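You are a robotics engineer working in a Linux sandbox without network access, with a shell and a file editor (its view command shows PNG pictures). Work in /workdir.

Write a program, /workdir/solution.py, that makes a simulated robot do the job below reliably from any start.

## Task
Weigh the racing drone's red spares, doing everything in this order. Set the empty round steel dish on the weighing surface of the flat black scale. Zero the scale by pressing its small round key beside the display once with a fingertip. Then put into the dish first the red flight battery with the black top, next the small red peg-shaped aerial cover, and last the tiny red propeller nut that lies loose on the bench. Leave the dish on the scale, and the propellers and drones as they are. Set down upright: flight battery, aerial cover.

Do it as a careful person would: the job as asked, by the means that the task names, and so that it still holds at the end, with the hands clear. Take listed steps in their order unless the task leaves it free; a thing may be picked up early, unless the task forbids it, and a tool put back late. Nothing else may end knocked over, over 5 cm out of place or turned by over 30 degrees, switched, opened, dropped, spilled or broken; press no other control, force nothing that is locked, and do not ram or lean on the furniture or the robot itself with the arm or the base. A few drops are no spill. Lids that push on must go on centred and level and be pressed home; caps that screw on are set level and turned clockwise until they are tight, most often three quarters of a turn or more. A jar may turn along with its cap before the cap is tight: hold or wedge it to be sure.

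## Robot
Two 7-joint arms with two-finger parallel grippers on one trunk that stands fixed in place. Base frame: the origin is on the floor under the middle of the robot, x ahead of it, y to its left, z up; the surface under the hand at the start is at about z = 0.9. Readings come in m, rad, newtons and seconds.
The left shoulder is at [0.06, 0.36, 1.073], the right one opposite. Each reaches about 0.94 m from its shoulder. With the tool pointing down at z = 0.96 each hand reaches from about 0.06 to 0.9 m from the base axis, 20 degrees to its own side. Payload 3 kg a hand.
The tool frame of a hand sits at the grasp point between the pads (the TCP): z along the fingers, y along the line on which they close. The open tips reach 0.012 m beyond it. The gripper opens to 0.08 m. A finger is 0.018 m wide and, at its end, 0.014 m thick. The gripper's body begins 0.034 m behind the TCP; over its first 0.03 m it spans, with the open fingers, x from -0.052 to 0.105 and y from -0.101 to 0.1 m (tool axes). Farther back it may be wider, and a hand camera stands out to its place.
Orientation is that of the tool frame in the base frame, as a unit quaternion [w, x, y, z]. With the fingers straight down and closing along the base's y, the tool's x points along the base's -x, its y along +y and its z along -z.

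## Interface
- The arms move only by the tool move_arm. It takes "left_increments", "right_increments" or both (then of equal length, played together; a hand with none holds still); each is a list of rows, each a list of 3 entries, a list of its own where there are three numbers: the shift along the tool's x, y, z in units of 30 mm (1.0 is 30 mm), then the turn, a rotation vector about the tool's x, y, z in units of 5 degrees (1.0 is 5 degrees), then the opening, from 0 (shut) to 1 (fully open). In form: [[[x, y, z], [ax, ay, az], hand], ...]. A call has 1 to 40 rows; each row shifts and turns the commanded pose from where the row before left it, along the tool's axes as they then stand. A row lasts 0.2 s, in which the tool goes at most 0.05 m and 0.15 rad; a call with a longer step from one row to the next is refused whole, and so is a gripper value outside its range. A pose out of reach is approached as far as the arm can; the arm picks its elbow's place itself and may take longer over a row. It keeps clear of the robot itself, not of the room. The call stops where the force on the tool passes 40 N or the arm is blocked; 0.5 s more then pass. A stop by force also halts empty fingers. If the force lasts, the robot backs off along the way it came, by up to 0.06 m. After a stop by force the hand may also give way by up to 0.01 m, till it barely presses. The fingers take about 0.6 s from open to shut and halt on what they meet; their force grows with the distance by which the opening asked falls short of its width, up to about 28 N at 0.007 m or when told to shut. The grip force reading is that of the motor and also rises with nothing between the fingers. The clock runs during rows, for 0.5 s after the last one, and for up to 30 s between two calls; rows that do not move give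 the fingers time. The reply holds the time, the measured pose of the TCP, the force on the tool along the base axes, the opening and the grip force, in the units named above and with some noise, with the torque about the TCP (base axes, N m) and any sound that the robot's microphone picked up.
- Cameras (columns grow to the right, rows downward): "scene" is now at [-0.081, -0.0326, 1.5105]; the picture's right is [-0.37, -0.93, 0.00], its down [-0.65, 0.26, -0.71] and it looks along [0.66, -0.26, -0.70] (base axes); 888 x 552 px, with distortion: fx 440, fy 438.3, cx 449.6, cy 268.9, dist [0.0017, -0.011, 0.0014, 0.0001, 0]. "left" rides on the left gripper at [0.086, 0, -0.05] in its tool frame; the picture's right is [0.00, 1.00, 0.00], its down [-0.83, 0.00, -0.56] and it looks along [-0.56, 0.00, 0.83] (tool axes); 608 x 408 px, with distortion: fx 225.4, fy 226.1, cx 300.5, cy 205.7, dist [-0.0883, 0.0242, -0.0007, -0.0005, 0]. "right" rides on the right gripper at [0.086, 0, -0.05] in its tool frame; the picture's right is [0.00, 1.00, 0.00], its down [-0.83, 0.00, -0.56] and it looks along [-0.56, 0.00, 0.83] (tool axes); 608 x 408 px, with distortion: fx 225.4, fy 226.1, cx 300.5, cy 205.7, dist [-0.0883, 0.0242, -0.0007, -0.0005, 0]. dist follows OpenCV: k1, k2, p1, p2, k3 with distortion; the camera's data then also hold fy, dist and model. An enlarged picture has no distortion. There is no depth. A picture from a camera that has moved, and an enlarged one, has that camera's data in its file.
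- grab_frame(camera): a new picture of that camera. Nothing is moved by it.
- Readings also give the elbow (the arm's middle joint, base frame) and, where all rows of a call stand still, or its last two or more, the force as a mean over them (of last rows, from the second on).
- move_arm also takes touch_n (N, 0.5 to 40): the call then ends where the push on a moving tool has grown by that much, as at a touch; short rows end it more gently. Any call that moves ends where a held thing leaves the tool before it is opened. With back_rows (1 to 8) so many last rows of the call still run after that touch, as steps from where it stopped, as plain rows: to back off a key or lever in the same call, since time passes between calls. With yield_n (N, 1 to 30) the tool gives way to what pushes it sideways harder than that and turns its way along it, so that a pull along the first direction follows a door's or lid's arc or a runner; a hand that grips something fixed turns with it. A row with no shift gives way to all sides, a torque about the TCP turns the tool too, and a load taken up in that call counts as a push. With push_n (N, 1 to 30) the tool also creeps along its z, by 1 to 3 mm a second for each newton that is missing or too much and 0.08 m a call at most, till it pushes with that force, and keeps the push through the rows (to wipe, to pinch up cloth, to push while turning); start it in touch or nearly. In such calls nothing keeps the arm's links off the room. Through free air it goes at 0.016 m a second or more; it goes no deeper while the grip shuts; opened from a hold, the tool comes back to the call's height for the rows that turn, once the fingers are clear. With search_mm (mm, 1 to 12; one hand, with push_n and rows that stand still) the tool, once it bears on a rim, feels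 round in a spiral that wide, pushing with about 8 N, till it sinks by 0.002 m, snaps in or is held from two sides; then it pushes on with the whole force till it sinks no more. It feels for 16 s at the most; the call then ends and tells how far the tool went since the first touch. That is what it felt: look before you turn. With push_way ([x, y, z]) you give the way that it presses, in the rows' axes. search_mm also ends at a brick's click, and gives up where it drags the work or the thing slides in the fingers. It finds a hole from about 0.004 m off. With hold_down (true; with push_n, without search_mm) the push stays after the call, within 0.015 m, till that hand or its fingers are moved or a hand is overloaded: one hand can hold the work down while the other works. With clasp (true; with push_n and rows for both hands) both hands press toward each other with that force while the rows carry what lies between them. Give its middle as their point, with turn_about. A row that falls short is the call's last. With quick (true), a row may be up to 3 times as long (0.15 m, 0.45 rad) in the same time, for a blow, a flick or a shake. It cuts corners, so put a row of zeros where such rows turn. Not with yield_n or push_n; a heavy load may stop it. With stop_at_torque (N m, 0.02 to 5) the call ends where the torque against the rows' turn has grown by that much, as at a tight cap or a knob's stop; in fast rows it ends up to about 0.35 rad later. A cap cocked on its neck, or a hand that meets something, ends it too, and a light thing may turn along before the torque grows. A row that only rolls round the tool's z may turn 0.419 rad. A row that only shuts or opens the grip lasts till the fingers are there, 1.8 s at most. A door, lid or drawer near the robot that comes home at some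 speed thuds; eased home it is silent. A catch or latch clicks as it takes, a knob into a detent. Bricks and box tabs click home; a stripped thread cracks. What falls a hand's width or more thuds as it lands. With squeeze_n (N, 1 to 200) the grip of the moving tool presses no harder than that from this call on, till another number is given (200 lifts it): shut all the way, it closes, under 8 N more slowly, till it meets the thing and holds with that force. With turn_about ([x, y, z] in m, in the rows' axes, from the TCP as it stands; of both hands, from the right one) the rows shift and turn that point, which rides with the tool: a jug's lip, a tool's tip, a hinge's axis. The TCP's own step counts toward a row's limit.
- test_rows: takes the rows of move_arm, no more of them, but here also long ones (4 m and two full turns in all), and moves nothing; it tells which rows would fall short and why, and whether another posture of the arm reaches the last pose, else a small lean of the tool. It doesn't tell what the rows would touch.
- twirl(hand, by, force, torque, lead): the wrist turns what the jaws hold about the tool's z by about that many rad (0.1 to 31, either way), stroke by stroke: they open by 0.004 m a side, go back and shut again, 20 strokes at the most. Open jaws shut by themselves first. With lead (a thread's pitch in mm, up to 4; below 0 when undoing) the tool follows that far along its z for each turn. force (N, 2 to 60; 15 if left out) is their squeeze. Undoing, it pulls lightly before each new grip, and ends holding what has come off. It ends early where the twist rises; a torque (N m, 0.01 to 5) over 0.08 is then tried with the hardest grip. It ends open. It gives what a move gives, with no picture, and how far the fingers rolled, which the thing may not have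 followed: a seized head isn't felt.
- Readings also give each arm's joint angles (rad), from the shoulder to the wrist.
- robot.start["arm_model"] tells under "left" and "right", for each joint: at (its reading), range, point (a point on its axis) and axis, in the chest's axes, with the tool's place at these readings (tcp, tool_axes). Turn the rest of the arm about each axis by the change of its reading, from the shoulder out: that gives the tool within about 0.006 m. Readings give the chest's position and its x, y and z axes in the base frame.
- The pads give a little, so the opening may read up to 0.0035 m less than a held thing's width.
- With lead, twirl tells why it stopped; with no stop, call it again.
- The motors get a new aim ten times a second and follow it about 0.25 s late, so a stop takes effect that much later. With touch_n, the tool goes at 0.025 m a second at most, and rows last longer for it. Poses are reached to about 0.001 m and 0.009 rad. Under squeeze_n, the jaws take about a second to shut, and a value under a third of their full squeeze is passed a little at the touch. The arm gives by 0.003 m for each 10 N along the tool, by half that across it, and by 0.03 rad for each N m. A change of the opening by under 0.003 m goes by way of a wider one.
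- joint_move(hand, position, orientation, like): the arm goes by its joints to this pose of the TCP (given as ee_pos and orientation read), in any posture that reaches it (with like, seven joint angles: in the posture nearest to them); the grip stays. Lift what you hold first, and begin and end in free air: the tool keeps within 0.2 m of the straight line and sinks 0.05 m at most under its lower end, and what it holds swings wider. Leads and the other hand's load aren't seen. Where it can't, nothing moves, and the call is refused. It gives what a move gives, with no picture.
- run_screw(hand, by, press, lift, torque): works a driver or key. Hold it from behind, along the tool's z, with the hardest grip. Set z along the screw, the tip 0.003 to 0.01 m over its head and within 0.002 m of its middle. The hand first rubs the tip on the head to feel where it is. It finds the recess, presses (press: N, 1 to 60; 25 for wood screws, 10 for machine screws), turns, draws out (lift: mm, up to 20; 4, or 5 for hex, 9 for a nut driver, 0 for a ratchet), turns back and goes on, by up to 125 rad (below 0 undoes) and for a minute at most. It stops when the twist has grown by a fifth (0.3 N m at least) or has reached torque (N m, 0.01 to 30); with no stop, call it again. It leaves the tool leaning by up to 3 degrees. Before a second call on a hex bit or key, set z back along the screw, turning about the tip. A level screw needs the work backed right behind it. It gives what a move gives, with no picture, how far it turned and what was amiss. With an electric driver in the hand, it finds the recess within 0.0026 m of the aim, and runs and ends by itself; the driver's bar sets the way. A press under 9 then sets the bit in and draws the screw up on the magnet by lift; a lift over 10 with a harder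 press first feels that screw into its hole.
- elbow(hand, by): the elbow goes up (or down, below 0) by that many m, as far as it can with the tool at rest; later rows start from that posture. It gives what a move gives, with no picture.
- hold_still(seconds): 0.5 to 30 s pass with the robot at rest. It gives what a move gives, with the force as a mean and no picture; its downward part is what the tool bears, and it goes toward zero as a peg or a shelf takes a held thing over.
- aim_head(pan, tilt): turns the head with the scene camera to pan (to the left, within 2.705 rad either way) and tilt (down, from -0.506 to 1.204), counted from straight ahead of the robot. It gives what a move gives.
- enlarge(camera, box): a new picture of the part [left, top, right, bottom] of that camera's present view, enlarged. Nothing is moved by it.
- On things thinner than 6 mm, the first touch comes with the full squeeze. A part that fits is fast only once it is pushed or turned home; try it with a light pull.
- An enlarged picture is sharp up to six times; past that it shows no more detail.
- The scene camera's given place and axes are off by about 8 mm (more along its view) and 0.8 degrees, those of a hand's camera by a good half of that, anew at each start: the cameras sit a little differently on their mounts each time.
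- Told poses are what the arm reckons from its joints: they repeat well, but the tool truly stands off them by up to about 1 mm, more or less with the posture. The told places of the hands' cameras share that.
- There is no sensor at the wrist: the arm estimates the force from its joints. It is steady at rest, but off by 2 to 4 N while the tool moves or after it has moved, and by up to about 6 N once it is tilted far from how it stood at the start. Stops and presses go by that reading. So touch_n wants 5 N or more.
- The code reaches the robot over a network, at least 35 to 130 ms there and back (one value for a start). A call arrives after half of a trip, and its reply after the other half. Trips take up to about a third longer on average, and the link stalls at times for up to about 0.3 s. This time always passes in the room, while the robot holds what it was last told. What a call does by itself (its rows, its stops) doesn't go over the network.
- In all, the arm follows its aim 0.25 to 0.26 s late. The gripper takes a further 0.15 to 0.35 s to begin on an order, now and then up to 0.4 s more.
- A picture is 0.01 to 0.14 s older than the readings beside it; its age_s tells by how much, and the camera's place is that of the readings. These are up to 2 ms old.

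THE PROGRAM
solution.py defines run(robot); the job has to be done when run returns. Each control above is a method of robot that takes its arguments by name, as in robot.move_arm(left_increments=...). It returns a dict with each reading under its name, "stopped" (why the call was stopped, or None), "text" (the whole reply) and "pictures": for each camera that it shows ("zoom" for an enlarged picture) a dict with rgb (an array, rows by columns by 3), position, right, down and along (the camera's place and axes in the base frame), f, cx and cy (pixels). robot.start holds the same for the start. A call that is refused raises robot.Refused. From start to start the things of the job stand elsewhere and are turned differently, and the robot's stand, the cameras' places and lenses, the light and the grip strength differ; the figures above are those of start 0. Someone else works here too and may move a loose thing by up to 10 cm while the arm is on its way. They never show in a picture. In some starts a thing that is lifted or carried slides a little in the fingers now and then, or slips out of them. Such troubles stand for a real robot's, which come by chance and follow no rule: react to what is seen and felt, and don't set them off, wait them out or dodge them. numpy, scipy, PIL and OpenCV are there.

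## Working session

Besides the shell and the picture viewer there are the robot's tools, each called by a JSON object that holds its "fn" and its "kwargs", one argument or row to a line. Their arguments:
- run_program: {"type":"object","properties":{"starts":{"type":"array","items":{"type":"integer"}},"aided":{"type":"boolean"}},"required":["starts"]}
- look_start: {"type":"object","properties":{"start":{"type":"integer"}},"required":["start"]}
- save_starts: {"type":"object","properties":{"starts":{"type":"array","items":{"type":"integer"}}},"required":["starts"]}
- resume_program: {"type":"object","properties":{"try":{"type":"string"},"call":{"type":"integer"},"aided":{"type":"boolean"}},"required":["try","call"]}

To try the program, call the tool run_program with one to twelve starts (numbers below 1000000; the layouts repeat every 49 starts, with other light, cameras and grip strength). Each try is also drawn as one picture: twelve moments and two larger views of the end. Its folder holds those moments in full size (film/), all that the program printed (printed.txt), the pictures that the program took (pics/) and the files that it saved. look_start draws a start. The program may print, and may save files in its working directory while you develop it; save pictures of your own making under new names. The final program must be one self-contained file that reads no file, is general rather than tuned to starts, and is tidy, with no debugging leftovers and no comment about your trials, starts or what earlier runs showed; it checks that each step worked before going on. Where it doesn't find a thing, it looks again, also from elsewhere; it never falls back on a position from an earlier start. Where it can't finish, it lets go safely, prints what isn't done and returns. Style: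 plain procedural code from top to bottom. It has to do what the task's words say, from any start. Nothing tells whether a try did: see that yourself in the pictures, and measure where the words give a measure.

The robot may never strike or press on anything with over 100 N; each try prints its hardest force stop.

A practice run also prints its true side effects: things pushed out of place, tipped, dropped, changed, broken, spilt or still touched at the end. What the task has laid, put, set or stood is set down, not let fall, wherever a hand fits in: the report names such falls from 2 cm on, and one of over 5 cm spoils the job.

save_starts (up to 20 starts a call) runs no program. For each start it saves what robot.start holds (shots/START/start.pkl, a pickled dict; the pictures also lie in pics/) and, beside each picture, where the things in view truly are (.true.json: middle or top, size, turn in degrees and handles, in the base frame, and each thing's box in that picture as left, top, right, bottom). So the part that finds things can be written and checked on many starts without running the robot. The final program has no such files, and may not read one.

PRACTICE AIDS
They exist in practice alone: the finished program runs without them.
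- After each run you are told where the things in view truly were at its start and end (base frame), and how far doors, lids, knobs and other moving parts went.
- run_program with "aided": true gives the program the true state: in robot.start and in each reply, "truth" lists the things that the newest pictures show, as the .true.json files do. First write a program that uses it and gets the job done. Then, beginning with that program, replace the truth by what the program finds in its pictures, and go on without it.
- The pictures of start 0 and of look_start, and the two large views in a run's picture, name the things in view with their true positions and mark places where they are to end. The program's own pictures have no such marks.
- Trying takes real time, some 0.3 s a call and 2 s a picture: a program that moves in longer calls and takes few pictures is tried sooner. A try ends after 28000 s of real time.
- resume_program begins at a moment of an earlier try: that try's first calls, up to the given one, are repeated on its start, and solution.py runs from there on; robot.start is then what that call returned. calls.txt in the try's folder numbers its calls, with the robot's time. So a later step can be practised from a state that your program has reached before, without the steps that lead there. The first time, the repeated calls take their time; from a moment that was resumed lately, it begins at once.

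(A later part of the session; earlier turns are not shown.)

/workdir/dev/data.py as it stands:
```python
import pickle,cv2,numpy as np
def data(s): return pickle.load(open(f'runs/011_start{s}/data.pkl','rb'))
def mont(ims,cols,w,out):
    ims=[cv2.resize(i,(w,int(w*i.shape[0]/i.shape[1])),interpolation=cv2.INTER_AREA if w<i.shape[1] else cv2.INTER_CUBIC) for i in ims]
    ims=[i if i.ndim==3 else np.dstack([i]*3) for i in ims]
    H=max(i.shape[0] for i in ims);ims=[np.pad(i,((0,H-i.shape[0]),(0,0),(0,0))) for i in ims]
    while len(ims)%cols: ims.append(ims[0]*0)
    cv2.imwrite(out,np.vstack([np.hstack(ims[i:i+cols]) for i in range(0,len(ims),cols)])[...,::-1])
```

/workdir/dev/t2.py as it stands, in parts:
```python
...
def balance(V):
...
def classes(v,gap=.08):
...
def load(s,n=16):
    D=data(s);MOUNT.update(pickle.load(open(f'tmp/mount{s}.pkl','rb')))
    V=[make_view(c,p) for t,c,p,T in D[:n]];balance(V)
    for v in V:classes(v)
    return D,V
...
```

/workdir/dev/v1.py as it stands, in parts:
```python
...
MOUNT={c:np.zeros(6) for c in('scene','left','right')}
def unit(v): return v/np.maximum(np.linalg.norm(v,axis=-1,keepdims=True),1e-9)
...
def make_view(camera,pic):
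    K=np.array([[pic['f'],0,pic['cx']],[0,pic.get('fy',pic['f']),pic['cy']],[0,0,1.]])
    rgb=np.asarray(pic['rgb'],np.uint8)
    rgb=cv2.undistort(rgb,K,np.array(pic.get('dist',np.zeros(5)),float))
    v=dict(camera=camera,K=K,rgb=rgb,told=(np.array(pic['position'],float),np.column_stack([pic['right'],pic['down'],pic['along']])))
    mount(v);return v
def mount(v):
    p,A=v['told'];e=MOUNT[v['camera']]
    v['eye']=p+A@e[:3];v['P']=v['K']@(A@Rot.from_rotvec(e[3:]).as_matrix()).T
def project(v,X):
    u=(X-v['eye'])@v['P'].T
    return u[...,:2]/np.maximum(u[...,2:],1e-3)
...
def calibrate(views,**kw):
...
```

```bash
cd /workdir && cat > dev/t3.py <<'E'
from t2 import *
from scipy.spatial import cKDTree
import os
def load2(s):
    D=pickle.load(open(f'runs/012_start{s}/data.pkl','rb'));V=[make_view(c,p) for t,c,p,T in D]
    f=f'tmp/mount2_{s}.pkl'
    if not os.path.exists(f):
        t=time.time();calibrate(V[:2]+V[2::2],rect=False);print(time.time()-t);calibrate(V,rect=False);print(time.time()-t);pickle.dump(dict(MOUNT),open(f,'wb'))
    MOUNT.update(pickle.load(open(f,'rb')));balance(V)
    for v in V:mount(v);classes(v,.004)
    return D,V
def stereo(a,b):
    base=b['eye']-a['eye'];x=unit(base);y=unit(np.cross(a['P'][2],x));F=300
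    P=np.array([[F,0,500],[0,F,270],[0,0,1]])@[x,y,np.cross(x,y)]
    W=lambda v,im,fl=cv2.INTER_LINEAR:cv2.warpPerspective(im,P@np.linalg.inv(v['P']),(900,540),flags=fl)
    g=[W(v,np.clip(255*(v['col']/255)**.6,0,255).astype(np.uint8)) for v in(a,b)]
    d=cv2.StereoSGBM_create(0,96,5,300,2400,1,uniquenessRatio=12,speckleWindowSize=60,speckleRange=1,mode=cv2.STEREO_SGBM_MODE_HH).compute(*g)/16
    ok=(d>15)&(W(a,cv2.erode(a['seen']*~a['bench']*a['rgb'].any(2),np.ones((3,3))),0)>0)
    r,c=np.nonzero(ok);d=d[ok];k=W(b,b['seen']*b['rgb'].any(2),0)[r,(c-d).astype(int)]>0
    X=a['eye']+np.c_[c,r,np.ones(len(c))]@np.linalg.inv(P).T*(F*np.linalg.norm(base)/d)[:,None]
    return X[k]
def sample(v,im,X):
    u=project(v,X).round().astype(int);ok=(u>=0).all(-1)&(u<im.shape[1::-1]).all(-1);u[~ok]=0
    return im[u[...,1],u[...,0]]*ok
if __name__=='__main__':
 ims=[]
 for s in sys.argv[1:]:
  D,V=load2(int(s));t=time.time();C=.004;O=np.array([.16,-.6,.892]);N=np.array([240,290,76]);votes=np.zeros(N,np.uint8);hit=np.zeros(N,bool)
  from scipy import ndimage
  for a,b in zip(V[2::2],V[3::2]):
    i=((stereo(a,b)-O)/C).round().astype(int);i=i[((i>=0)&(i<N)).all(1)];m=np.zeros(N,np.uint8);m[tuple(i.T)]=1;hit|=m>0
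    votes+=ndimage.maximum_filter(m,(1,1,3))
  X=O+C*np.argwhere(hit&(votes>=2))
  thr=sum(sample(v,cv2.erode(v['bench']*v['seen'],np.ones((5,5))),X).astype(int) for v in V)
  X=X[thr<2];n=cKDTree(X).query_ball_point(X,.0101,return_length=True);X=X[n>=7]
  print(time.time()-t,len(X))
  Hm=np.zeros(N[:2]);i=((X-O)/C).round().astype(int);np.maximum.at(Hm,(i[:,0],i[:,1]),X[:,2])
  im=cv2.applyColorMap((np.clip(Hm-.88,0,.3)/.3*255).astype(np.uint8),cv2.COLORMAP_TURBO)[...,::-1];im[Hm==0]=255
  ims.append(cv2.resize(im[::-1,::-1],None,fx=3,fy=3,interpolation=0))
  pan=np.array(D[-1][3]['kitchen scale pan']['top'])
  print([round(float(X[np.hypot(*(X[:,:2]-pan[:2]-p).T)<.014,2].max(initial=0)),3) for p in((.09,.142),(-.082,.223),(.115,.205),(.166,-.385),(-.043,-.403),(.519,-.08),(.356,-.04),(.405,-.131),(.565,-.04))])
 mont(ims,2,870,'tmp/a.png')
E
python dev/t3.py 25 3 10 6
```

```text
n 1353 head 236 rms 0.33 [-3.1 -0.6  5.7  1.6 -6.2  0.4 -0.8 -0.4  6.8 -0.   4.1  7.6  1.8  0.4 -3.  -2.4 -6.6 -2.4]
2.839951992034912
n 7958 head 488 rms 0.31 [-2.9  0.5  6.1  2.8 -6.5  1.  -0.9 -0.6  6.9 -0.4  4.4  7.4  1.6 -0.1 -2.9 -3.3 -6.1 -2.4]
10.54912281036377
3.967088460922241 68628
[1.076, 1.08, 1.14, 0.996, 0.996, 0.944, 0.936, 0.976, 0.936]
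n 1182 head 168 rms 0.34 [-0.8  1.6 -8.8  2.8 18.2 -3.1 -1.8  2.   6.6  0.9 -2.3 -4.3  2.3 -3.8 -0.9 -3.2 -5.1 -4.5]
2.838301420211792
n 7596 head 343 rms 0.31 [ 0.5  3.3 -8.8  4.3 16.8 -3.  -1.7  1.9  6.9  0.9 -2.3 -4.3  2.4 -4.  -0.4 -3.4 -4.8 -4.2]
10.296584367752075
3.8272876739501953 75411
[1.08, 1.08, 1.14, 1.0, 1.0, 0.948, 0.936, 0.972, 0.94]
n 1418 head 210 rms 0.32 [  0.8  -6.6   0.8 -19.6   1.8   6.4   2.1  -1.5   0.9  -3.2   1.9   0.3  -0.4   0.8   2.7  -1.   -2.1  17.7]
3.104839324951172
n 8303 head 424 rms 0.32 [  0.5  -8.3   0.5 -21.1   2.1   6.6   2.3  -0.7   0.2  -1.7   1.4   0.3  -0.7   1.1   2.2  -0.3  -1.6  18.4]
13.439347743988037
3.4748148918151855 76366
[1.076, 1.076, 1.144, 1.004, 0.988, 0.948, 0.94, 0.98, 0.936]
n 1441 head 194 rms 0.33 [ -8.   -8.2 -17.8  -5.8  -8.7   7.3   1.2  -0.   -5.9   0.   -1.7  -9.9  -2.2   0.7  -4.5  -3.8   5.1  -0.5]
3.2380590438842773
n 9084 head 371 rms 0.31 [ -7.7  -8.6 -17.6  -6.4  -8.8   7.6   1.2   0.2  -5.9   0.6  -1.9  -9.9  -2.7   1.2  -4.4  -2.5   6.1  -0.9]
13.169434070587158
3.6886913776397705 71305
[1.076, 1.08, 1.144, 1.0, 1.0, 0.948, 0.94, 0.976, 0.94]
```

View /workdir/tmp/a.png

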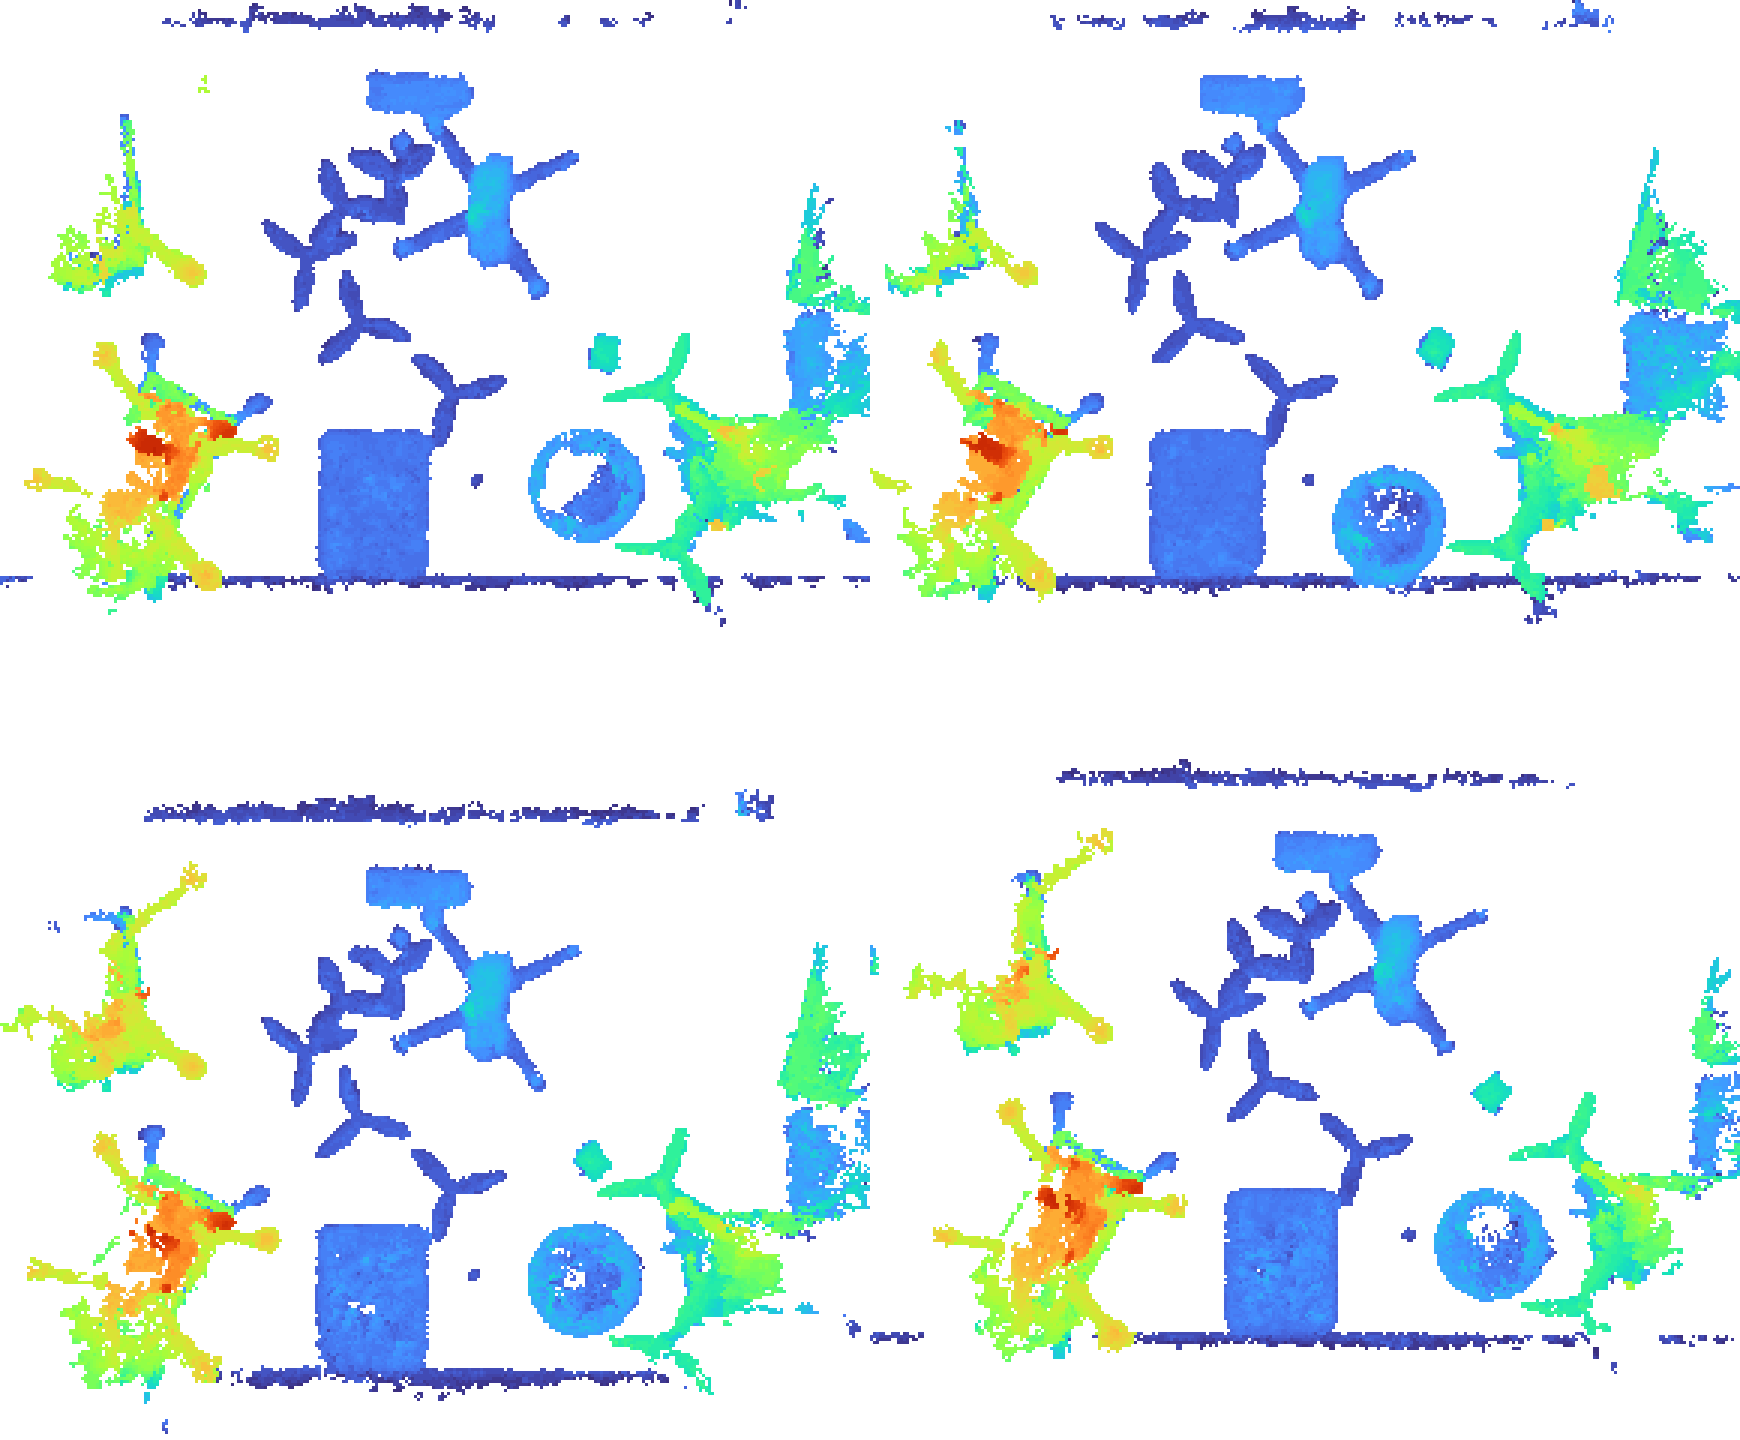

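```bash
cd /workdir && cat > dev/t4.py <<'E'
from t2 import *
ims=[]
for s in(3,5,10,25,6,17):
    D,V=load(s,36);T=D[15][3]
    for i,n,r in((1,'flight battery',.06),(22,'flight battery',.05),(8,'flight battery',.06),(18,'aerial cover',.025),(1,'aerial cover',.025),(26,'kitchen scale tare button',.04)):
        v=V[i];X=np.array(T[n]['centre']);u=project(v,X);k=r*v['K'][0,0]/np.linalg.norm(X-v['eye'])/130
        M=np.array([[k,0,u[0]-130*k],[0,k,u[1]-130*k]]);im=cv2.warpAffine(np.clip(v['rgb']*v['gain'],0,255).astype(np.uint8),M,(260,260),flags=cv2.WARP_INVERSE_MAP|cv2.INTER_CUBIC)
        if 'batt' in n:
            R=Rot.from_euler('z',T[n]['yaw'],degrees=True).as_matrix()
            for p in [(x*.017,y*.0185,z) for x in(-1,1) for y in(-1,1) for z in(0,.074)]+[(.03,0,0)]:
                cv2.circle(im,tuple(((project(v,np.r_[X[:2],.9]+R@p)-u)/k+130).astype(int).tolist()),2,(0,255,0) if p[0]<.02 else (0,0,255),-1)
        ims.append(im)
mont(ims,6,260,'tmp/a.png')
E
python dev/t4.py
```

```text
(no output)
```

View /workdir/tmp/a.png

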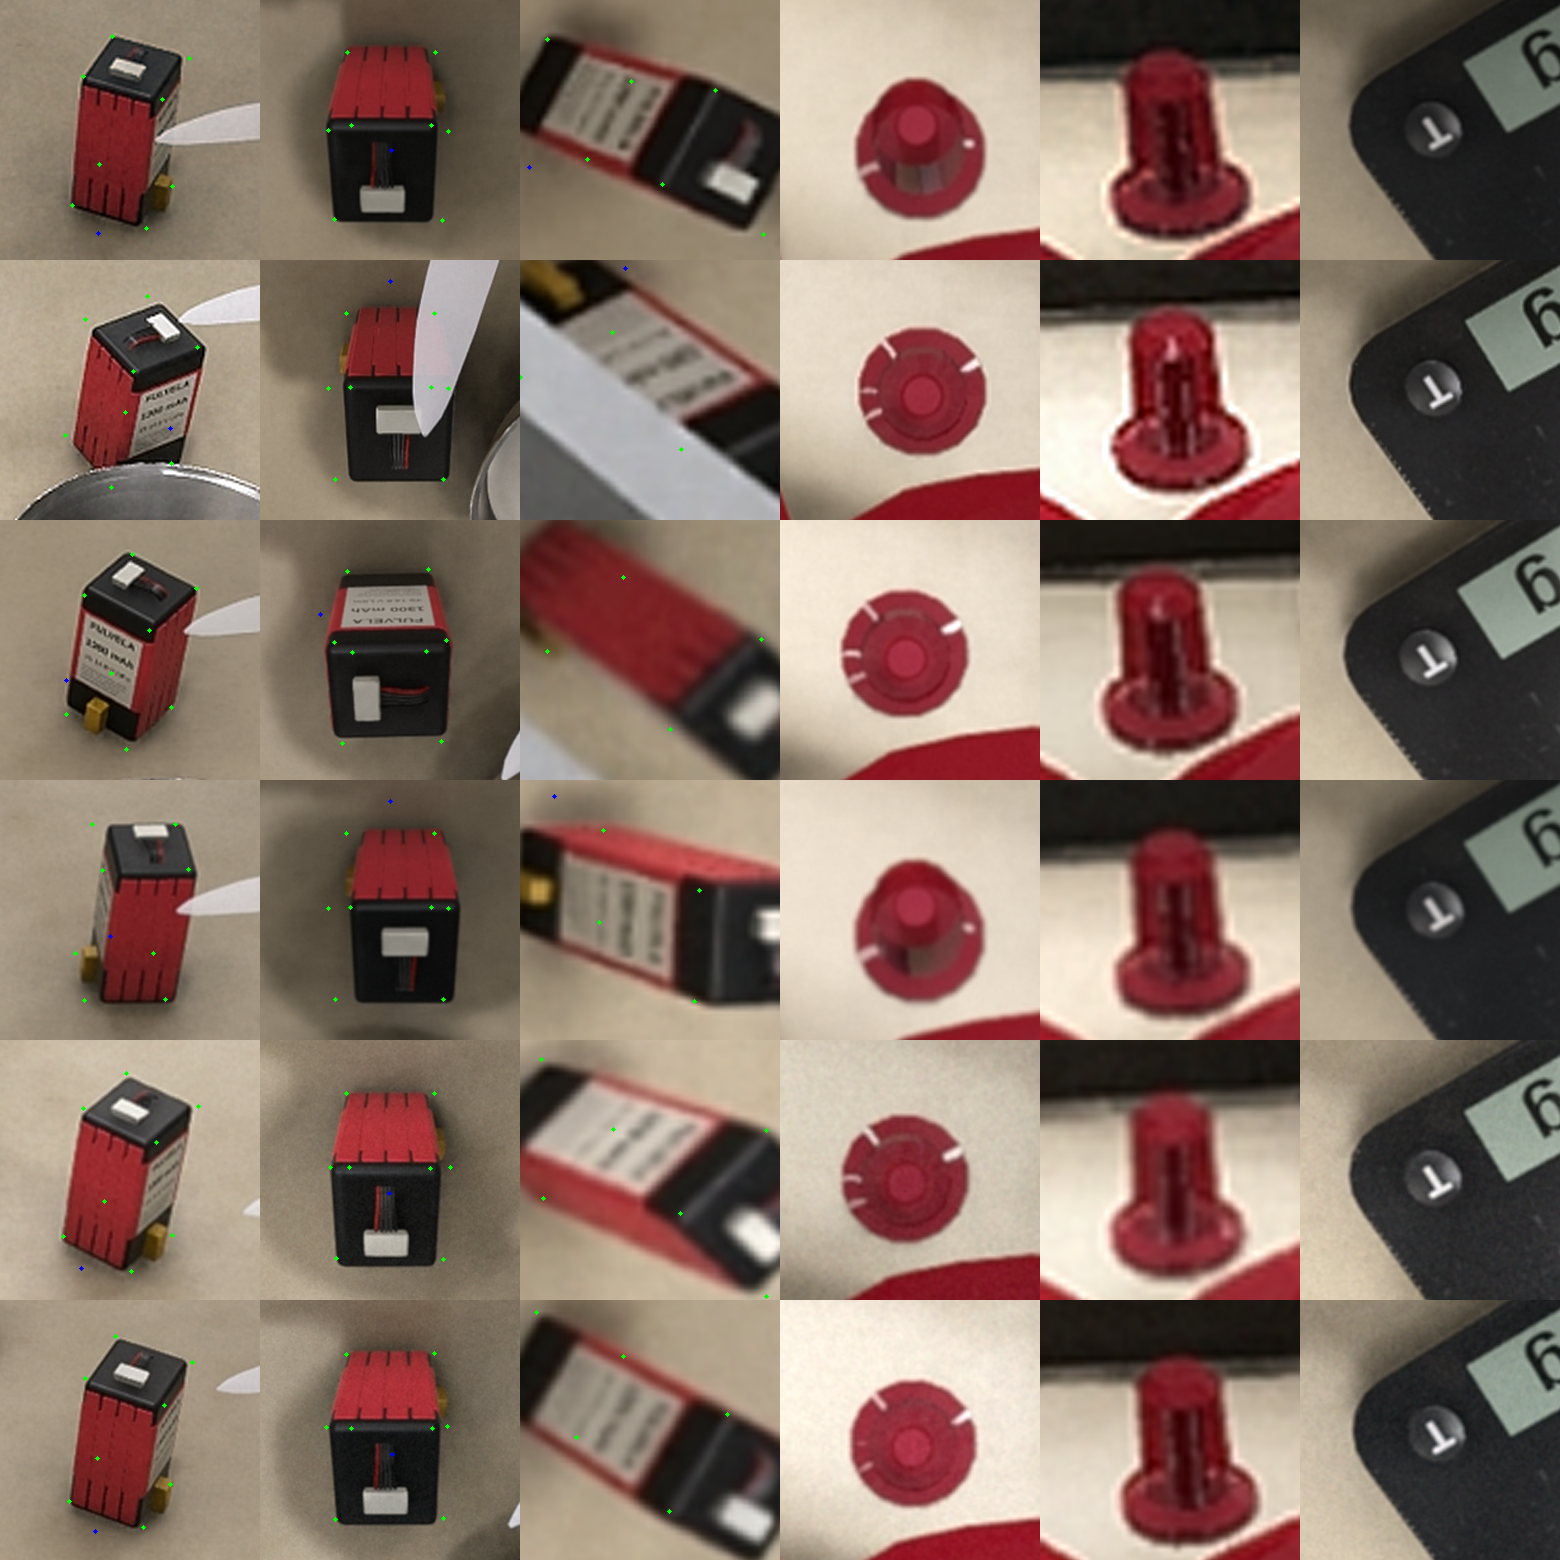

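```bash
mkdir -p /workdir/src && cd /workdir && cat > src/a_head.py <<'E'
"""Weigh the racing drone's red spares.

The hands first fly over the bench to calibrate the cameras, map the clutter and find the
things. Every grasp and set-down is then chosen for its clearance in that map, corrected by a
close look, and checked by the finger gap and by another look.
"""
import itertools

import cv2
import numpy as np
from scipy import ndimage
from scipy.optimize import least_squares
from scipy.spatial.transform import Rotation

UP = np.array([0.0, 0.0, 1.0])
BENCH = 0.9
SIDE = {'left': 1, 'right': -1}

# Shapes of the things, each in a frame at the middle of its foot with z up.
HEIGHT = {'scale': 0.018, 'dish': 0.042, 'battery': 0.074, 'cover': 0.029, 'nut': 0.007}
RADIUS = {'scale': 0.095, 'dish': 0.074, 'battery': 0.025, 'cover': 0.0125, 'nut': 0.006}
DISH_FLOOR = (0.0615, 0.014)                # radius and height
PAN = np.array([-0.018, 0.0, 0.018])        # middle of the weighing surface
KEY = np.array([0.074, 0.049, 0.021])       # top of the zero key
DISPLAY = np.array([0.074, 0.0, 0.018])

# The grid over the bench in which the clutter is mapped.
CELL = 0.004
CORNER = np.array([0.14, -0.62, BENCH])
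CELLS = np.array([240, 300, 90])

rng = np.random.default_rng(0)
state = {}      # the robot, its last readings and the maps
mounts = {}     # camera -> shift and turn of the camera on its mount
gains = {}      # camera -> white balance
things = {}     # name -> (position, axes) where it was last seen
arms = {}       # hand -> commanded opening, elbow swivel and load


# ---------------------------------------------------------------- geometry

def unit(v):
    return v / np.maximum(np.linalg.norm(v, axis=-1, keepdims=True), 1e-9)


def dot(a, b):
    return (a * b).sum(-1, keepdims=True)


def norm(v):
    return np.linalg.norm(v, axis=-1)


def ramp(x, zero, one):
    return np.clip((x - zero) / (one - zero), 0, 1)


def apply(axes, v):
    return (axes @ np.asarray(v)[..., None])[..., 0]


def turn(order, *degrees):
    """Rotation matrices from Euler angles, which may be arrays."""
    angles = np.stack(np.broadcast_arrays(*degrees), -1).astype(float)
    return Rotation.from_euler(order, angles, degrees=True).as_matrix()


def tool_axes(yaw, lean=0, bank=0):
    """Fingers down, turned by yaw, banked along the closing line and leant about it."""
    return turn('ZXY', yaw, bank, lean) @ np.diag([-1.0, 1.0, -1.0])


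def lattice(*ticks):
    return np.stack(np.meshgrid(*ticks, indexing='ij'), -1).reshape(-1, len(ticks))


def block(*excess):
    """Signed distance to a box or cylinder, from the excess over each of its bounds."""
    excess = np.stack(excess)
    return np.sqrt((np.maximum(excess, 0) ** 2).sum(0)) + np.minimum(excess.max(0), 0)


def solid(name, points):
    """Signed distance to a thing from points in its own frame."""
    x, y, z = np.moveaxis(points, -1, 0)
    r, level = np.hypot(x, y), np.maximum(-z, z - HEIGHT[name])
    if name == 'scale':
        return block(block(abs(x) - 0.08, abs(y) - 0.059) - 0.015, level)
    if name == 'battery':
        return block(abs(x) - 0.019, abs(y) - 0.0175, level)
    if name == 'dish':
        wall = 0.94 * (r - RADIUS[name]) + 0.34 * (HEIGHT[name] - z)
        return np.minimum(block(abs(wall + 0.001) - 0.0015, level),
                          block(wall, np.maximum(-z, z - DISH_FLOOR[1])))
    shaft, flange = (0.008, 0.003) if name == 'cover' else (0.0042, 0.002)
    return np.minimum(block(r - shaft, level), block(r - RADIUS[name], np.maximum(-z, z - flange)))


def distance_to(name, points):
    position, axes = things[name]
    return solid(name, (points - position) @ axes)


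def point_of(name, local):
    position, axes = things[name]
    return position + apply(axes, local)


def middle(name):
    return point_of(name, UP * HEIGHT[name] / 2)


def ground(name, points):
    """The points, lowered onto what would bear that thing there: bench, scale or dish."""
    points = points * [1, 1, 0] + UP * BENCH
    if name != 'scale':
        points[..., 2] += HEIGHT['scale'] * (distance_to('scale', points + UP * 0.01) < 0)
    if name not in ('scale', 'dish'):
        floor = point_of('dish', UP * DISH_FLOOR[1])
        inside = norm((points - floor)[..., :2]) < DISH_FLOOR[0]
        points[..., 2] = np.where(inside, floor[2], points[..., 2])
    return points


E
cat > src/b_pictures.py <<'E'
# ---------------------------------------------------------------- pictures

def make_view(camera, picture):
    """An undistorted picture with its camera's data and a mask of the usable pixels."""
    lens = np.array([[picture['f'], 0, picture['cx']],
                     [0, picture.get('fy', picture['f']), picture['cy']], [0, 0, 1.0]])
    distortion = np.array(picture.get('dist', np.zeros(5)), float)
    rgb = cv2.undistort(np.asarray(picture['rgb'], np.uint8), lens, distortion)
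    view = {'camera': camera, 'lens': lens, 'rgb': rgb, 'seen': np.ones(rgb.shape[:2], np.uint8),
            'position': np.array(picture['position'], float),
            'axes': np.column_stack([picture['right'], picture['down'], picture['along']])}
    correct_mount(view)
    return view


def correct_mount(view):
    error = mounts[view['camera']]
    view['eye'] = view['position'] + view['axes'] @ error[:3]
    view['matrix'] = view['lens'] @ (view['axes'] @ Rotation.from_rotvec(error[3:]).as_matrix()).T


def project(view, points):
    pixel = (points - view['eye']) @ view['matrix'].T
    return pixel[..., :2] / np.maximum(pixel[..., 2:], 1e-3)


def pixels(view, points):
    """Rows and columns of points in a view, and which of them it shows."""
    pixel = project(view, points).round().astype(int)
    height, width = view['seen'].shape
    row, column = pixel[..., 1].clip(0, height - 1), pixel[..., 0].clip(0, width - 1)
    return row, column, (row == pixel[..., 1]) & (column == pixel[..., 0]) & (view['seen'][row, column] > 0)


def mask_fingers(view, position, axes, gap):
    for side in (-1, 1):
        corners = np.array([(x, side * (gap / 2 + y), z)
                            for z, wide, thick in ((0.013, 0.011, 0.017), (-0.034, 0.015, 0.035))
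                            for x in (-wide, wide) for y in (-0.002, thick)])
        outline = cv2.convexHull(project(view, position + corners @ axes.T).astype(np.int32))
        cv2.fillConvexPoly(view['seen'], outline, 0)


def calibrate(views):
    """Find how the cameras sit on their mounts: rays to the same feature have to meet."""
    sift, features = cv2.SIFT_create(contrastThreshold=0.015, enable_precise_upscale=True), []
    for view in views:
        grey = 255 * (cv2.cvtColor(view['rgb'], cv2.COLOR_RGB2GRAY) / 255) ** 0.7
        keys, codes = sift.detectAndCompute(grey.astype(np.uint8), view['seen'])
        features.append(([(*key.pt, 1) for key in keys], np.sqrt(codes / codes.sum(1, keepdims=True))))
    pairs, spots = [], []
    for i, j in itertools.combinations(range(len(views)), 2):
        if norm(views[i]['eye'] - views[j]['eye']) > 0.02:
            for best, second in cv2.BFMatcher().knnMatch(features[i][1], features[j][1], k=2):
                if best.distance < 0.75 * second.distance:
                    pairs.append((i, j))
                    spots.append((features[i][0][best.queryIdx], features[j][0][best.trainIdx]))
    pairs, spots = np.array(pairs), np.array(spots)

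    def misses(errors):
        mounts.update(zip(mounts, errors.reshape(3, 6)))
        for view in views:
            correct_mount(view)
        rays = unit(apply(np.linalg.inv([view['matrix'] for view in views])[pairs], spots))
        base = np.diff(np.array([view['eye'] for view in views])[pairs], axis=1)
        skew = dot(np.cross(rays[:, 0], rays[:, 1]), base[:, 0])[:, 0]
        return np.r_[225 * skew / norm(norm(np.cross(base, rays))), errors / 0.02]

    errors = np.zeros(18)
    for limit in (10, 1.5, 0.8):
        good = abs(misses(errors)[:len(pairs)]) < limit
        pairs, spots = pairs[good], spots[good]
        errors = least_squares(misses, errors, loss='soft_l1', f_scale=0.3, x_scale=0.005).x
    misses(errors)


def white_balance(views):
    """Channel gains that give the bench, which fills most of these views, its beige."""
    points = lattice(np.arange(0.35, 0.85, 0.01), np.arange(-0.3, 0.3, 0.01), [BENCH])
    colours = []
    for view in views:
        row, column, shown = pixels(view, points)
        colours.append(view['rgb'][row, column][shown] + 0.5)
    colours = np.vstack(colours)
    colours = colours[(colours[:, 1] > 105) & (colours[:, 1] < 215)]
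    return np.median((colours[:, 1:2] + [14, 0, -21]) / colours, 0).astype(np.float32)


RED, DARK, PALE, STEEL, EDGE, BARE, NOT_RED, PLAIN = range(8)


def classify(view):
    """Give each pixel its share in the classes above."""
    view['colour'] = cv2.GaussianBlur(view['rgb'].astype(np.float32), (0, 0), 0.7) * gains[view['camera']]
    r, g, b = cv2.split(view['colour'])
    red = ramp((r - 1.5 * g + 0.5 * b) / (r + 25), 0.1, 0.38)
    dark = ramp(np.maximum(r, g), 95, 55)
    bare = ramp(r - b, 13, 21) * ramp(r - b, 60, 50) * ramp(abs(g - (r + b) / 2 - 3), 11, 7) * ramp(g, 50, 60)
    steel = (1 - bare) * (1 - red)
    light = cv2.GaussianBlur(np.log(g + 30), (0, 0), 0.6)
    edge = cv2.magnitude(cv2.Sobel(light, -1, 1, 0), cv2.Sobel(light, -1, 0, 1))
    edge = cv2.GaussianBlur(ramp(edge, 0.1, 0.5), (0, 0), 1.2)
    view['classes'] = cv2.merge([red, dark, steel * ramp(g, 70, 110), steel, edge, bare, 1 - red,
                                 (1 - red) * (1 - 0.6 * dark)])


# ---------------------------------------------------------------- finding the things

def skin(name, offset, count):
    """Random points at that distance from a thing's surface, with their normals."""
    reach = RADIUS[name] + 2 * offset + 0.002
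    points = rng.uniform([-reach, -reach, -2 * offset - 0.002],
                         [reach, reach, HEIGHT[name] + 2 * offset + 0.002], (100 * count, 3))
    points = points[np.argsort(abs(solid(name, points) - offset))[:count]]
    slopes = [solid(name, points + step) - solid(name, points - step) for step in np.eye(3) * 1e-4]
    return points, unit(np.stack(slopes, -1))


def pattern(name):
    """Points on and just around a thing: normals, the class expected there, and which lie around."""
    points, normals = skin(name, 0, 1200)
    x, y, z = points.T
    paint, margin, backdrop = np.full(len(points), RED), 0.002, NOT_RED
    if name == 'scale':
        shown = (abs(x - DISPLAY[0]) < 0.0125) & (abs(y) < 0.03)
        paint, margin, backdrop = np.where(shown, PALE, DARK), 0.004, BARE
    elif name == 'battery':
        label = abs(normals[:, 1]) > 0.7
        paint[label & (abs(x) < 0.016)] = PALE
        paint[(abs(z - 0.0355) > 0.033) | (label & (abs(z - 0.039) > 0.023))] = DARK
        margin, backdrop = 0.003, PLAIN
    elif name == 'dish':
        paint[:], margin, backdrop = STEEL, 0.005, BARE
        for first, (radius, height) in enumerate([(RADIUS[name], HEIGHT[name]), DISH_FLOOR]):
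            ring = slice(first, None, 2 + 4 * first)
            points[ring] = unit(points[ring] * [1, 1, 0]) * radius + UP * height
            normals[ring], paint[ring] = UP, EDGE
    shell, outward = skin(name, margin, len(points))
    order = rng.permutation(2 * len(points))
    return (np.r_[points, shell][order], np.r_[normals, outward][order],
            np.r_[paint, np.full(len(shell), backdrop)][order], order >= len(points))


def likeness(name, views, positions, axes, count):
    """How well the thing, in each of these poses, explains the better half of the views (0 to 1)."""
    points, normals, paint, around = (part[:count] for part in state['patterns'][name])
    groups = np.stack([(paint == kind) & ~around for kind in set(paint[~around])] + [around], -1) * 1.0
    world = positions[:, None] + points @ axes.transpose(0, 2, 1)
    scores = []
    for view in views:
        sight = unit(apply(axes.transpose(0, 2, 1), view['eye'] - positions)[:, None] - points)
        facing = dot(sight, normals)[..., 0]
        weight = np.where(around, ramp(abs(facing), 0.3, 0.1), facing.clip(0))
        if count > 500:
            ray = np.linspace(-2, 2, 24)[:, None, None] * RADIUS[name]
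            hidden = solid(name, points + np.where(around[:, None], ray, abs(ray)) * sight[0]) < 0
            weight *= ~hidden.any(0)
        row, column, shown = pixels(view, world)
        area = (weight * shown) @ groups + 1e-6
        share = (weight * shown * view['classes'][row, column, paint]) @ groups / area
        inside = np.average(share[:, :-1], 1, np.sqrt(area[:, :-1]))
        scores.append(np.where(area.sum(1) > 0.5 * weight.sum(1), inside * share[:, -1], -1))
    scores = -np.sort(-np.array(scores), 0).clip(max=0.5)
    needed = np.maximum(np.ceil((scores >= 0).sum(0) * 0.6), min(2, len(views)))
    return (scores.clip(0) * (np.arange(len(views))[:, None] < needed)).sum(0) / needed


def resting_poses(name):
    """The ways a thing can rest: its axes, and the height of its middle over the ground."""
    yaws = {'scale': range(0, 360, 15), 'battery': range(0, 180, 30)}.get(name, [0])
    poses = [(turn('Z', yaw), HEIGHT[name] / 2) for yaw in yaws]
    lying = {'battery': [(90, 0, 0.019), (90, 90, 0.019)], 'cover': [(100, 0, 0.01)]}.get(name, [])
    return poses + [(turn('ZYZ', yaw, tip, roll), height)
                    for tip, roll, height in lying for yaw in range(0, 360, 30)]


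def refine(name, views, position, axes, spread):
    """Slide and turn a pose on its ground till it fits best; gives likeness, position and axes."""
    centre = UP * HEIGHT[name] / 2
    for shrink in (1, 0.7, 0.45, 0.3, 0.15):
        steps = rng.normal(size=(70, 3)) * shrink
        steps[0] = 0
        for keep in (7, 1):
            turned = turn('Z', steps[:, 2] * (5 if name == 'scale' else 12)) @ axes
            moved = position + axes @ centre - turned @ centre + steps * [spread, spread, 0]
            score = likeness(name, views, moved, turned, 800 if len(views) > 3 else 2400)
            steps = steps[np.argsort(-score)[:keep]].mean(0, keepdims=True)
        position, axes = moved[0], turned[0]
    return score[0], position, axes


def locate(name, views, near, reach):
    """The best fit of a thing within reach of a point: likeness, position and axes."""
    step = min(RADIUS[name] / 3, 0.012 if name == 'scale' else 0.006)
    ticks = np.arange(-reach, reach, step)
    spots = ground(name, near + lattice(ticks, ticks, [0]))
    kind, hints, looks = {'scale': DARK, 'dish': STEEL}.get(name, RED), 0, 0
    for view in views:
        row, column, shown = pixels(view, spots + UP * min(HEIGHT[name] / 2, 0.025))
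        hint = (shown & (view['classes'][row, column, kind] > 0.3)).reshape(len(ticks), -1)
        hints = hints + ndimage.maximum_filter(hint, 9 if name == 'battery' else 3).ravel() * shown
        looks = looks + shown
    spots = spots[hints > 0.4 * looks]
    if not len(spots):
        return 0, None, None
    views = sorted(views, key=lambda view: -pixels(view, spots)[2].mean())
    rests = resting_poses(name)
    axes = np.repeat([rest[0] for rest in rests], len(spots), 0)
    positions = np.vstack([spots + UP * rest[1] for rest in rests]) - axes @ (UP * HEIGHT[name] / 2)
    for count, used, keep in ((100, views[:4], 1000), (400, views, 1000)):
        score = np.concatenate([likeness(name, used, positions[i:i + 1000], axes[i:i + 1000], count)
                                for i in range(0, len(axes), 1000)])
        best = np.argsort(-score)[:keep]
        positions, axes = positions[best], axes[best]
    fits = []
    while len(positions) and len(fits) < 3:
        fits.append(refine(name, views, positions[0], axes[0], step))
        other = (norm(positions - positions[0]) > RADIUS[name]) | (abs(axes[:, 2] - axes[0, 2]).max(1) > 0.5)
        positions, axes = positions[other], axes[other]
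    state['fits'] = fits  #DEBUG
    return max(fits, key=lambda fit: fit[0])


E
cat > dev/off.py <<'E'
import pickle,sys,time,glob
src=''.join(open(f).read() for f in sorted(glob.glob('src/[a-y]_*.py')))
open('tmp/sol.py','w').write(src);sys.path.insert(0,'tmp')
from sol import *
import sol
from data import mont
np.set_printoptions(precision=3,suppress=True,linewidth=220)
NAME={'scale':'kitchen scale','dish':'steel parts dish','battery':'flight battery','cover':'aerial cover','nut':'propeller nut'}
GAP={'survey':.08,'aerial':.04,'flight':.07,'kitchen':0,'propeller':.03,'steel':.03}
def load(s,run='012'):
    D=pickle.load(open(f'runs/{run}_start{s}/data.pkl','rb'));mounts.update(pickle.load(open(f'tmp/mount2_{s}.pkl','rb')))
    V=[make_view(c,p) for t,c,p,T in D]
    for c in mounts:gains[c]=white_balance([v for v,d in zip(V,D) if v['camera']==c and d[0][:4] in('head','surv')])
    for v,d in zip(V,D):
        classify(v)
        if v['camera']!='scene':
            R=v['axes']@np.array([[0,1,0],[-.829,0,-.559],[-.559,0,.829]]);mask_fingers(v,v['position']-R@[.086,0,-.05],R,.004 if run=='012' else GAP[d[0].split()[0]])
    state['patterns']={n:pattern(n) for n in HEIGHT}
    return D,V
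def true(T,n):
    t=T[NAME[n]];R=turn('Z',t['yaw']-(90 if n=='scale' else 0));p=np.r_[t['centre'][:2],t['foot_top_z'][0]]
    return p-(R@[0,.0033,0] if n=='battery' else 0),R
def err(T,n,f):
    if f[1] is None:return 'none'
    p,R=true(T,n);a=np.degrees(np.arctan2(*(R.T@f[2])[1::-1,0]));a=(a+90)%180-90 if n=='battery' else a if n=='scale' else 0
    return '%s %.2f/%.2f (%.1f %.1f) %s%s'%(n[:4],f[0],sorted([0]+[g[0] for g in state['fits']])[-2],*((f[1]-p)[:2]*1000),'%.1fd'%a if a else '',' LYING' if f[2][2,2]<.9 else '')
E
cat > dev/t5.py <<'E'
from off import *
for s in map(int,sys.argv[1:]):
    D,V=load(s);o=[]
    for n in HEIGHT:
        t=time.time();f=locate(n,V[:2]+V[2::2],np.array([.62,0,.9]),.45);things[n]=f[1:];o.append(err(D[-1][3],n,f)+' %.0fs'%(time.time()-t))
    print(s,*o,sep=' | ',flush=True)
    if s==35:continue
    D,V=load(s,'011')
    for n,k in(('cover',16),('battery',20),('scale',24),('nut',28),('dish',32)):
        t=time.time();print('    ',*[err(D[i][3],n,locate(n,[V[i]],things[n][0],.12)) for i in range(k,k+4)],'%.0fs'%(time.time()-t),sep=' | ',flush=True)
E
export OMP_NUM_THREADS=1; python dev/t5.py 3 5 > tmp/o1 & python dev/t5.py 10 6 > tmp/o2; wait; cat tmp/o1 tmp/o2
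```

```text
Traceback (most recent call last):
  File "/workdir/dev/t5.py", line 5, in <module>
    t=time.time();f=locate(n,V[:2]+V[2::2],np.array([.62,0,.9]),.45);things[n]=f[1:];o.append(err(D[-1][3],n,f)+' %.0fs'%(time.time()-t))
                    ~~~~~~^^^^^^^^^^^^^^^^^^^^^^^^^^^^^^^^^^^^^^^^^^
  File "/workdir/tmp/sol.py", line 333, in locate
    positions = np.vstack([spots + UP * rest[1] for rest in rests]) - axes @ (UP * HEIGHT[name] / 2)
                ~~~~~~~~~~~~~~~~~~~~~~~~~~~~~~~~~~~~~~~~~~~~~~~~~~~~^~~~~~~~~~~~~~~~~~~~~~~~~~~~~~~~
numpy._core._exceptions._ArrayMemoryError: Unable to allocate 81.1 GiB for an array with shape (60240, 60240, 3) and data type float64
Traceback (most recent call last):
  File "/workdir/dev/t5.py", line 5, in <module>
    t=time.time();f=locate(n,V[:2]+V[2::2],np.array([.62,0,.9]),.45);things[n]=f[1:];o.append(err(D[-1][3],n,f)+' %.0fs'%(time.time()-t))
                    ~~~~~~^^^^^^^^^^^^^^^^^^^^^^^^^^^^^^^^^^^^^^^^^^
  File "/workdir/tmp/sol.py", line 333, in locate
    positions = np.vstack([spots + UP * rest[1] for rest in rests]) - axes @ (UP * HEIGHT[name] / 2)
                ~~~~~~~~~~~~~~~~~~~~~~~~~~~~~~~~~~~~~~~~~~~~~~~~~~~~^~~~~~~~~~~~~~~~~~~~~~~~~~~~~~~~
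numpy._core._exceptions._ArrayMemoryError: Unable to allocate 57.4 GiB for an array with shape (50664, 50664, 3) and data type float64
```

```bash
cd /workdir && python - <<'E'
import re
s=open('src/a_head.py').read()
s=s.replace('''def tool_axes(yaw''','''def spin(yaw):
    return turn('ZX', yaw, 0)


def tool_axes(yaw''')
open('src/a_head.py','w').write(s)
for f in('src/b_pictures.py','dev/off.py'):
    s=open(f).read().replace("turn('Z', ","spin(").replace("turn('Z',","spin(");open(f,'w').write(s)
E
export OMP_NUM_THREADS=1; python dev/t5.py 3 5 > tmp/o1 & python dev/t5.py 10 6 > tmp/o2; wait; cat tmp/o1 tmp/o2
```

```text
3 | scal 0.53/0.46 (13.7 24.9) -21.1d 5s | dish 0.47/0.46 (-3.5 543.5)  3s | batt 0.55/0.41 (-1.3 -1.0) -1.2d 5s | cove 0.83/0.69 (0.2 -0.4)  3s | nut 0.68/0.54 (-0.6 -0.4)  3s
     | cove 0.66/0.65 (-28.8 40.2)  LYING | cove 0.65/0.65 (0.9 14.2)  LYING | cove 0.69/0.65 (-27.8 37.2)  LYING | cove 0.68/0.63 (-28.0 36.1)  LYING | 2s
     | batt 0.62/0.51 (0.2 -1.8) 1.5d | batt 0.65/0.58 (0.3 -2.3) 1.8d | batt 0.66/0.55 (2.0 0.9) -15.2d | batt 0.79/0.46 (2.9 0.4) -16.9d | 2s
     | scal 0.56/0.56 (27.5 17.8) -87.9d | scal 0.55/0.53 (23.0 16.6) -87.0d | scal 0.57/0.56 (26.6 16.4) -87.9d | scal 0.68/0.51 (3.3 -9.7) 7.0d | 2s
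     | nut 0.75/0.75 (0.8 -1.6)  | nut 0.78/0.78 (0.7 -1.7)  | nut 0.86/0.86 (0.6 -0.9)  | nut 0.80/0.80 (0.2 -1.7)  | 1s
     | none | none | none | none | 0s
10 | scal 0.68/0.50 (5.2 2.1) 179.8d 5s | dish 0.72/0.60 (-0.9 2.4)  3s | batt 0.58/0.43 (-0.2 3.2) -2.7d 5s | cove 0.79/0.67 (-0.2 0.4)  3s | nut 0.65/0.52 (0.5 2.1)  2s
     | cove 0.65/0.64 (10.3 11.1)  LYING | cove 0.85/0.72 (-67.8 7.0)  LYING | cove 0.71/0.70 (-6.0 -33.9)  LYING | cove 0.79/0.72 (-53.4 10.6)  LYING | 2s
     | batt 0.55/0.50 (1.8 3.6) -10.4d | batt 0.53/0.51 (-2.3 -0.5) 13.5d | batt 0.58/0.52 (-2.5 -0.8) 14.5d | batt 0.58/0.50 (-2.7 -1.0) 15.4d | 2s
     | scal 0.61/0.48 (0.2 1.1) 0.8d | scal 0.59/0.44 (-0.2 0.8) 0.8d | scal 0.60/0.47 (-1.0 0.5) 0.8d | scal 0.69/0.51 (0.7 -0.1) 2.0d | 2s
     | nut 0.77/0.76 (-0.2 1.7)  | nut 0.85/0.84 (-0.1 1.8)  | nut 0.89/0.89 (0.1 2.0)  | nut 0.84/0.84 (-0.4 2.4)  | 1s
     | dish 0.72/0.37 (-2.3 2.8)  | dish 0.75/0.32 (-1.5 2.7)  | dish 0.35/0.24 (-28.0 -0.4)  | dish 0.66/0.32 (-1.0 3.6)  | 2s
6 | scal 0.56/0.44 (-5.6 18.3) -161.0d 5s | dish 0.75/0.56 (-1.3 -0.6)  3s | batt 0.56/0.35 (-3.5 -1.3) -3.0d 5s | cove 0.79/0.60 (-2.2 -0.1)  3s | nut 0.64/0.56 (-2.1 -0.2)  2s
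     | cove 0.66/0.63 (4.0 14.8)  LYING | cove 0.70/0.63 (-6.3 -35.0)  LYING | cove 0.71/0.63 (-6.2 -34.9)  LYING | cove 0.74/0.60 (-5.8 -34.5)  LYING | 2s
     | batt 0.73/0.45 (-1.0 0.1) -4.2d | batt 0.77/0.40 (1.1 0.4) -13.4d | batt 0.78/0.34 (-0.0 1.0) -13.1d | batt 0.81/0.71 (0.4 1.8) -12.5d | 2s
     | scal 0.69/0.44 (-1.8 -3.2) 1.9d | scal 0.48/0.45 (17.8 20.6) -90.3d | scal 0.53/0.50 (17.4 19.1) -88.9d | scal 0.80/0.53 (-1.5 -2.1) 0.6d | 2s
     | nut 0.77/0.77 (-2.2 0.0)  | nut 0.82/0.82 (-1.7 -0.1)  | nut 0.88/0.88 (-1.6 -0.0)  | nut 0.68/0.67 (-1.2 1.1)  | 1s
     | dish 0.66/0.40 (-3.3 1.6)  | dish 0.76/0.35 (-2.6 1.3)  | dish 0.38/0.30 (5.6 19.1)  | dish 0.61/0.42 (-2.6 5.4)  | 2sTraceback (most recent call last):
  File "/workdir/dev/t5.py", line 3, in <module>
    D,V=load(s);o=[]
        ~~~~^^^
  File "/workdir/dev/off.py", line 11, in load
    D=pickle.load(open(f'runs/{run}_start{s}/data.pkl','rb'));mounts.update(pickle.load(open(f'tmp/mount2_{s}.pkl','rb')))
                                                                                        ~~~~^^^^^^^^^^^^^^^^^^^^^^^^^^^^
FileNotFoundError: [Errno 2] No such file or directory: 'tmp/mount2_5.pkl'
```

```bash
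cd /workdir && export OMP_NUM_THREADS=1; python dev/t3.py 5 17 35 | grep -v '^n' ; cat > dev/t6.py <<'E'
from off import *
ims=[]
for s,I in((3,(1,18,25,34)),(6,(1,22,33,17))):
    D,V=load(s,'011')
    for i in I:
        c=V[i]['classes'];ims+=[np.clip(V[i]['colour'],0,255).astype(np.uint8),(255*c[...,[RED,BARE,DARK]]*(.4+.6*V[i]['seen'][...,None])).astype(np.uint8),(255*c[...,EDGE]).astype(np.uint8)]
mont(ims,6,330,'tmp/a.png')
E
python dev/t6.py
```

```text
2.799189329147339
10.79318118095398
3.618220090866089 77063
[1.076, 1.076, 1.144, 1.0, 1.0, 0.944, 0.94, 0.976, 0.936]
3.3965206146240234
13.082463026046753
3.6346402168273926 74684
[1.08, 1.076, 1.144, 1.0, 0.996, 0.944, 0.94, 0.972, 0.932]
3.1296050548553467
12.121616125106812
3.5244953632354736 68454
[1.076, 1.08, 1.14, 0.996, 0.996, 0.948, 0.944, 0.972, 0.944]
```

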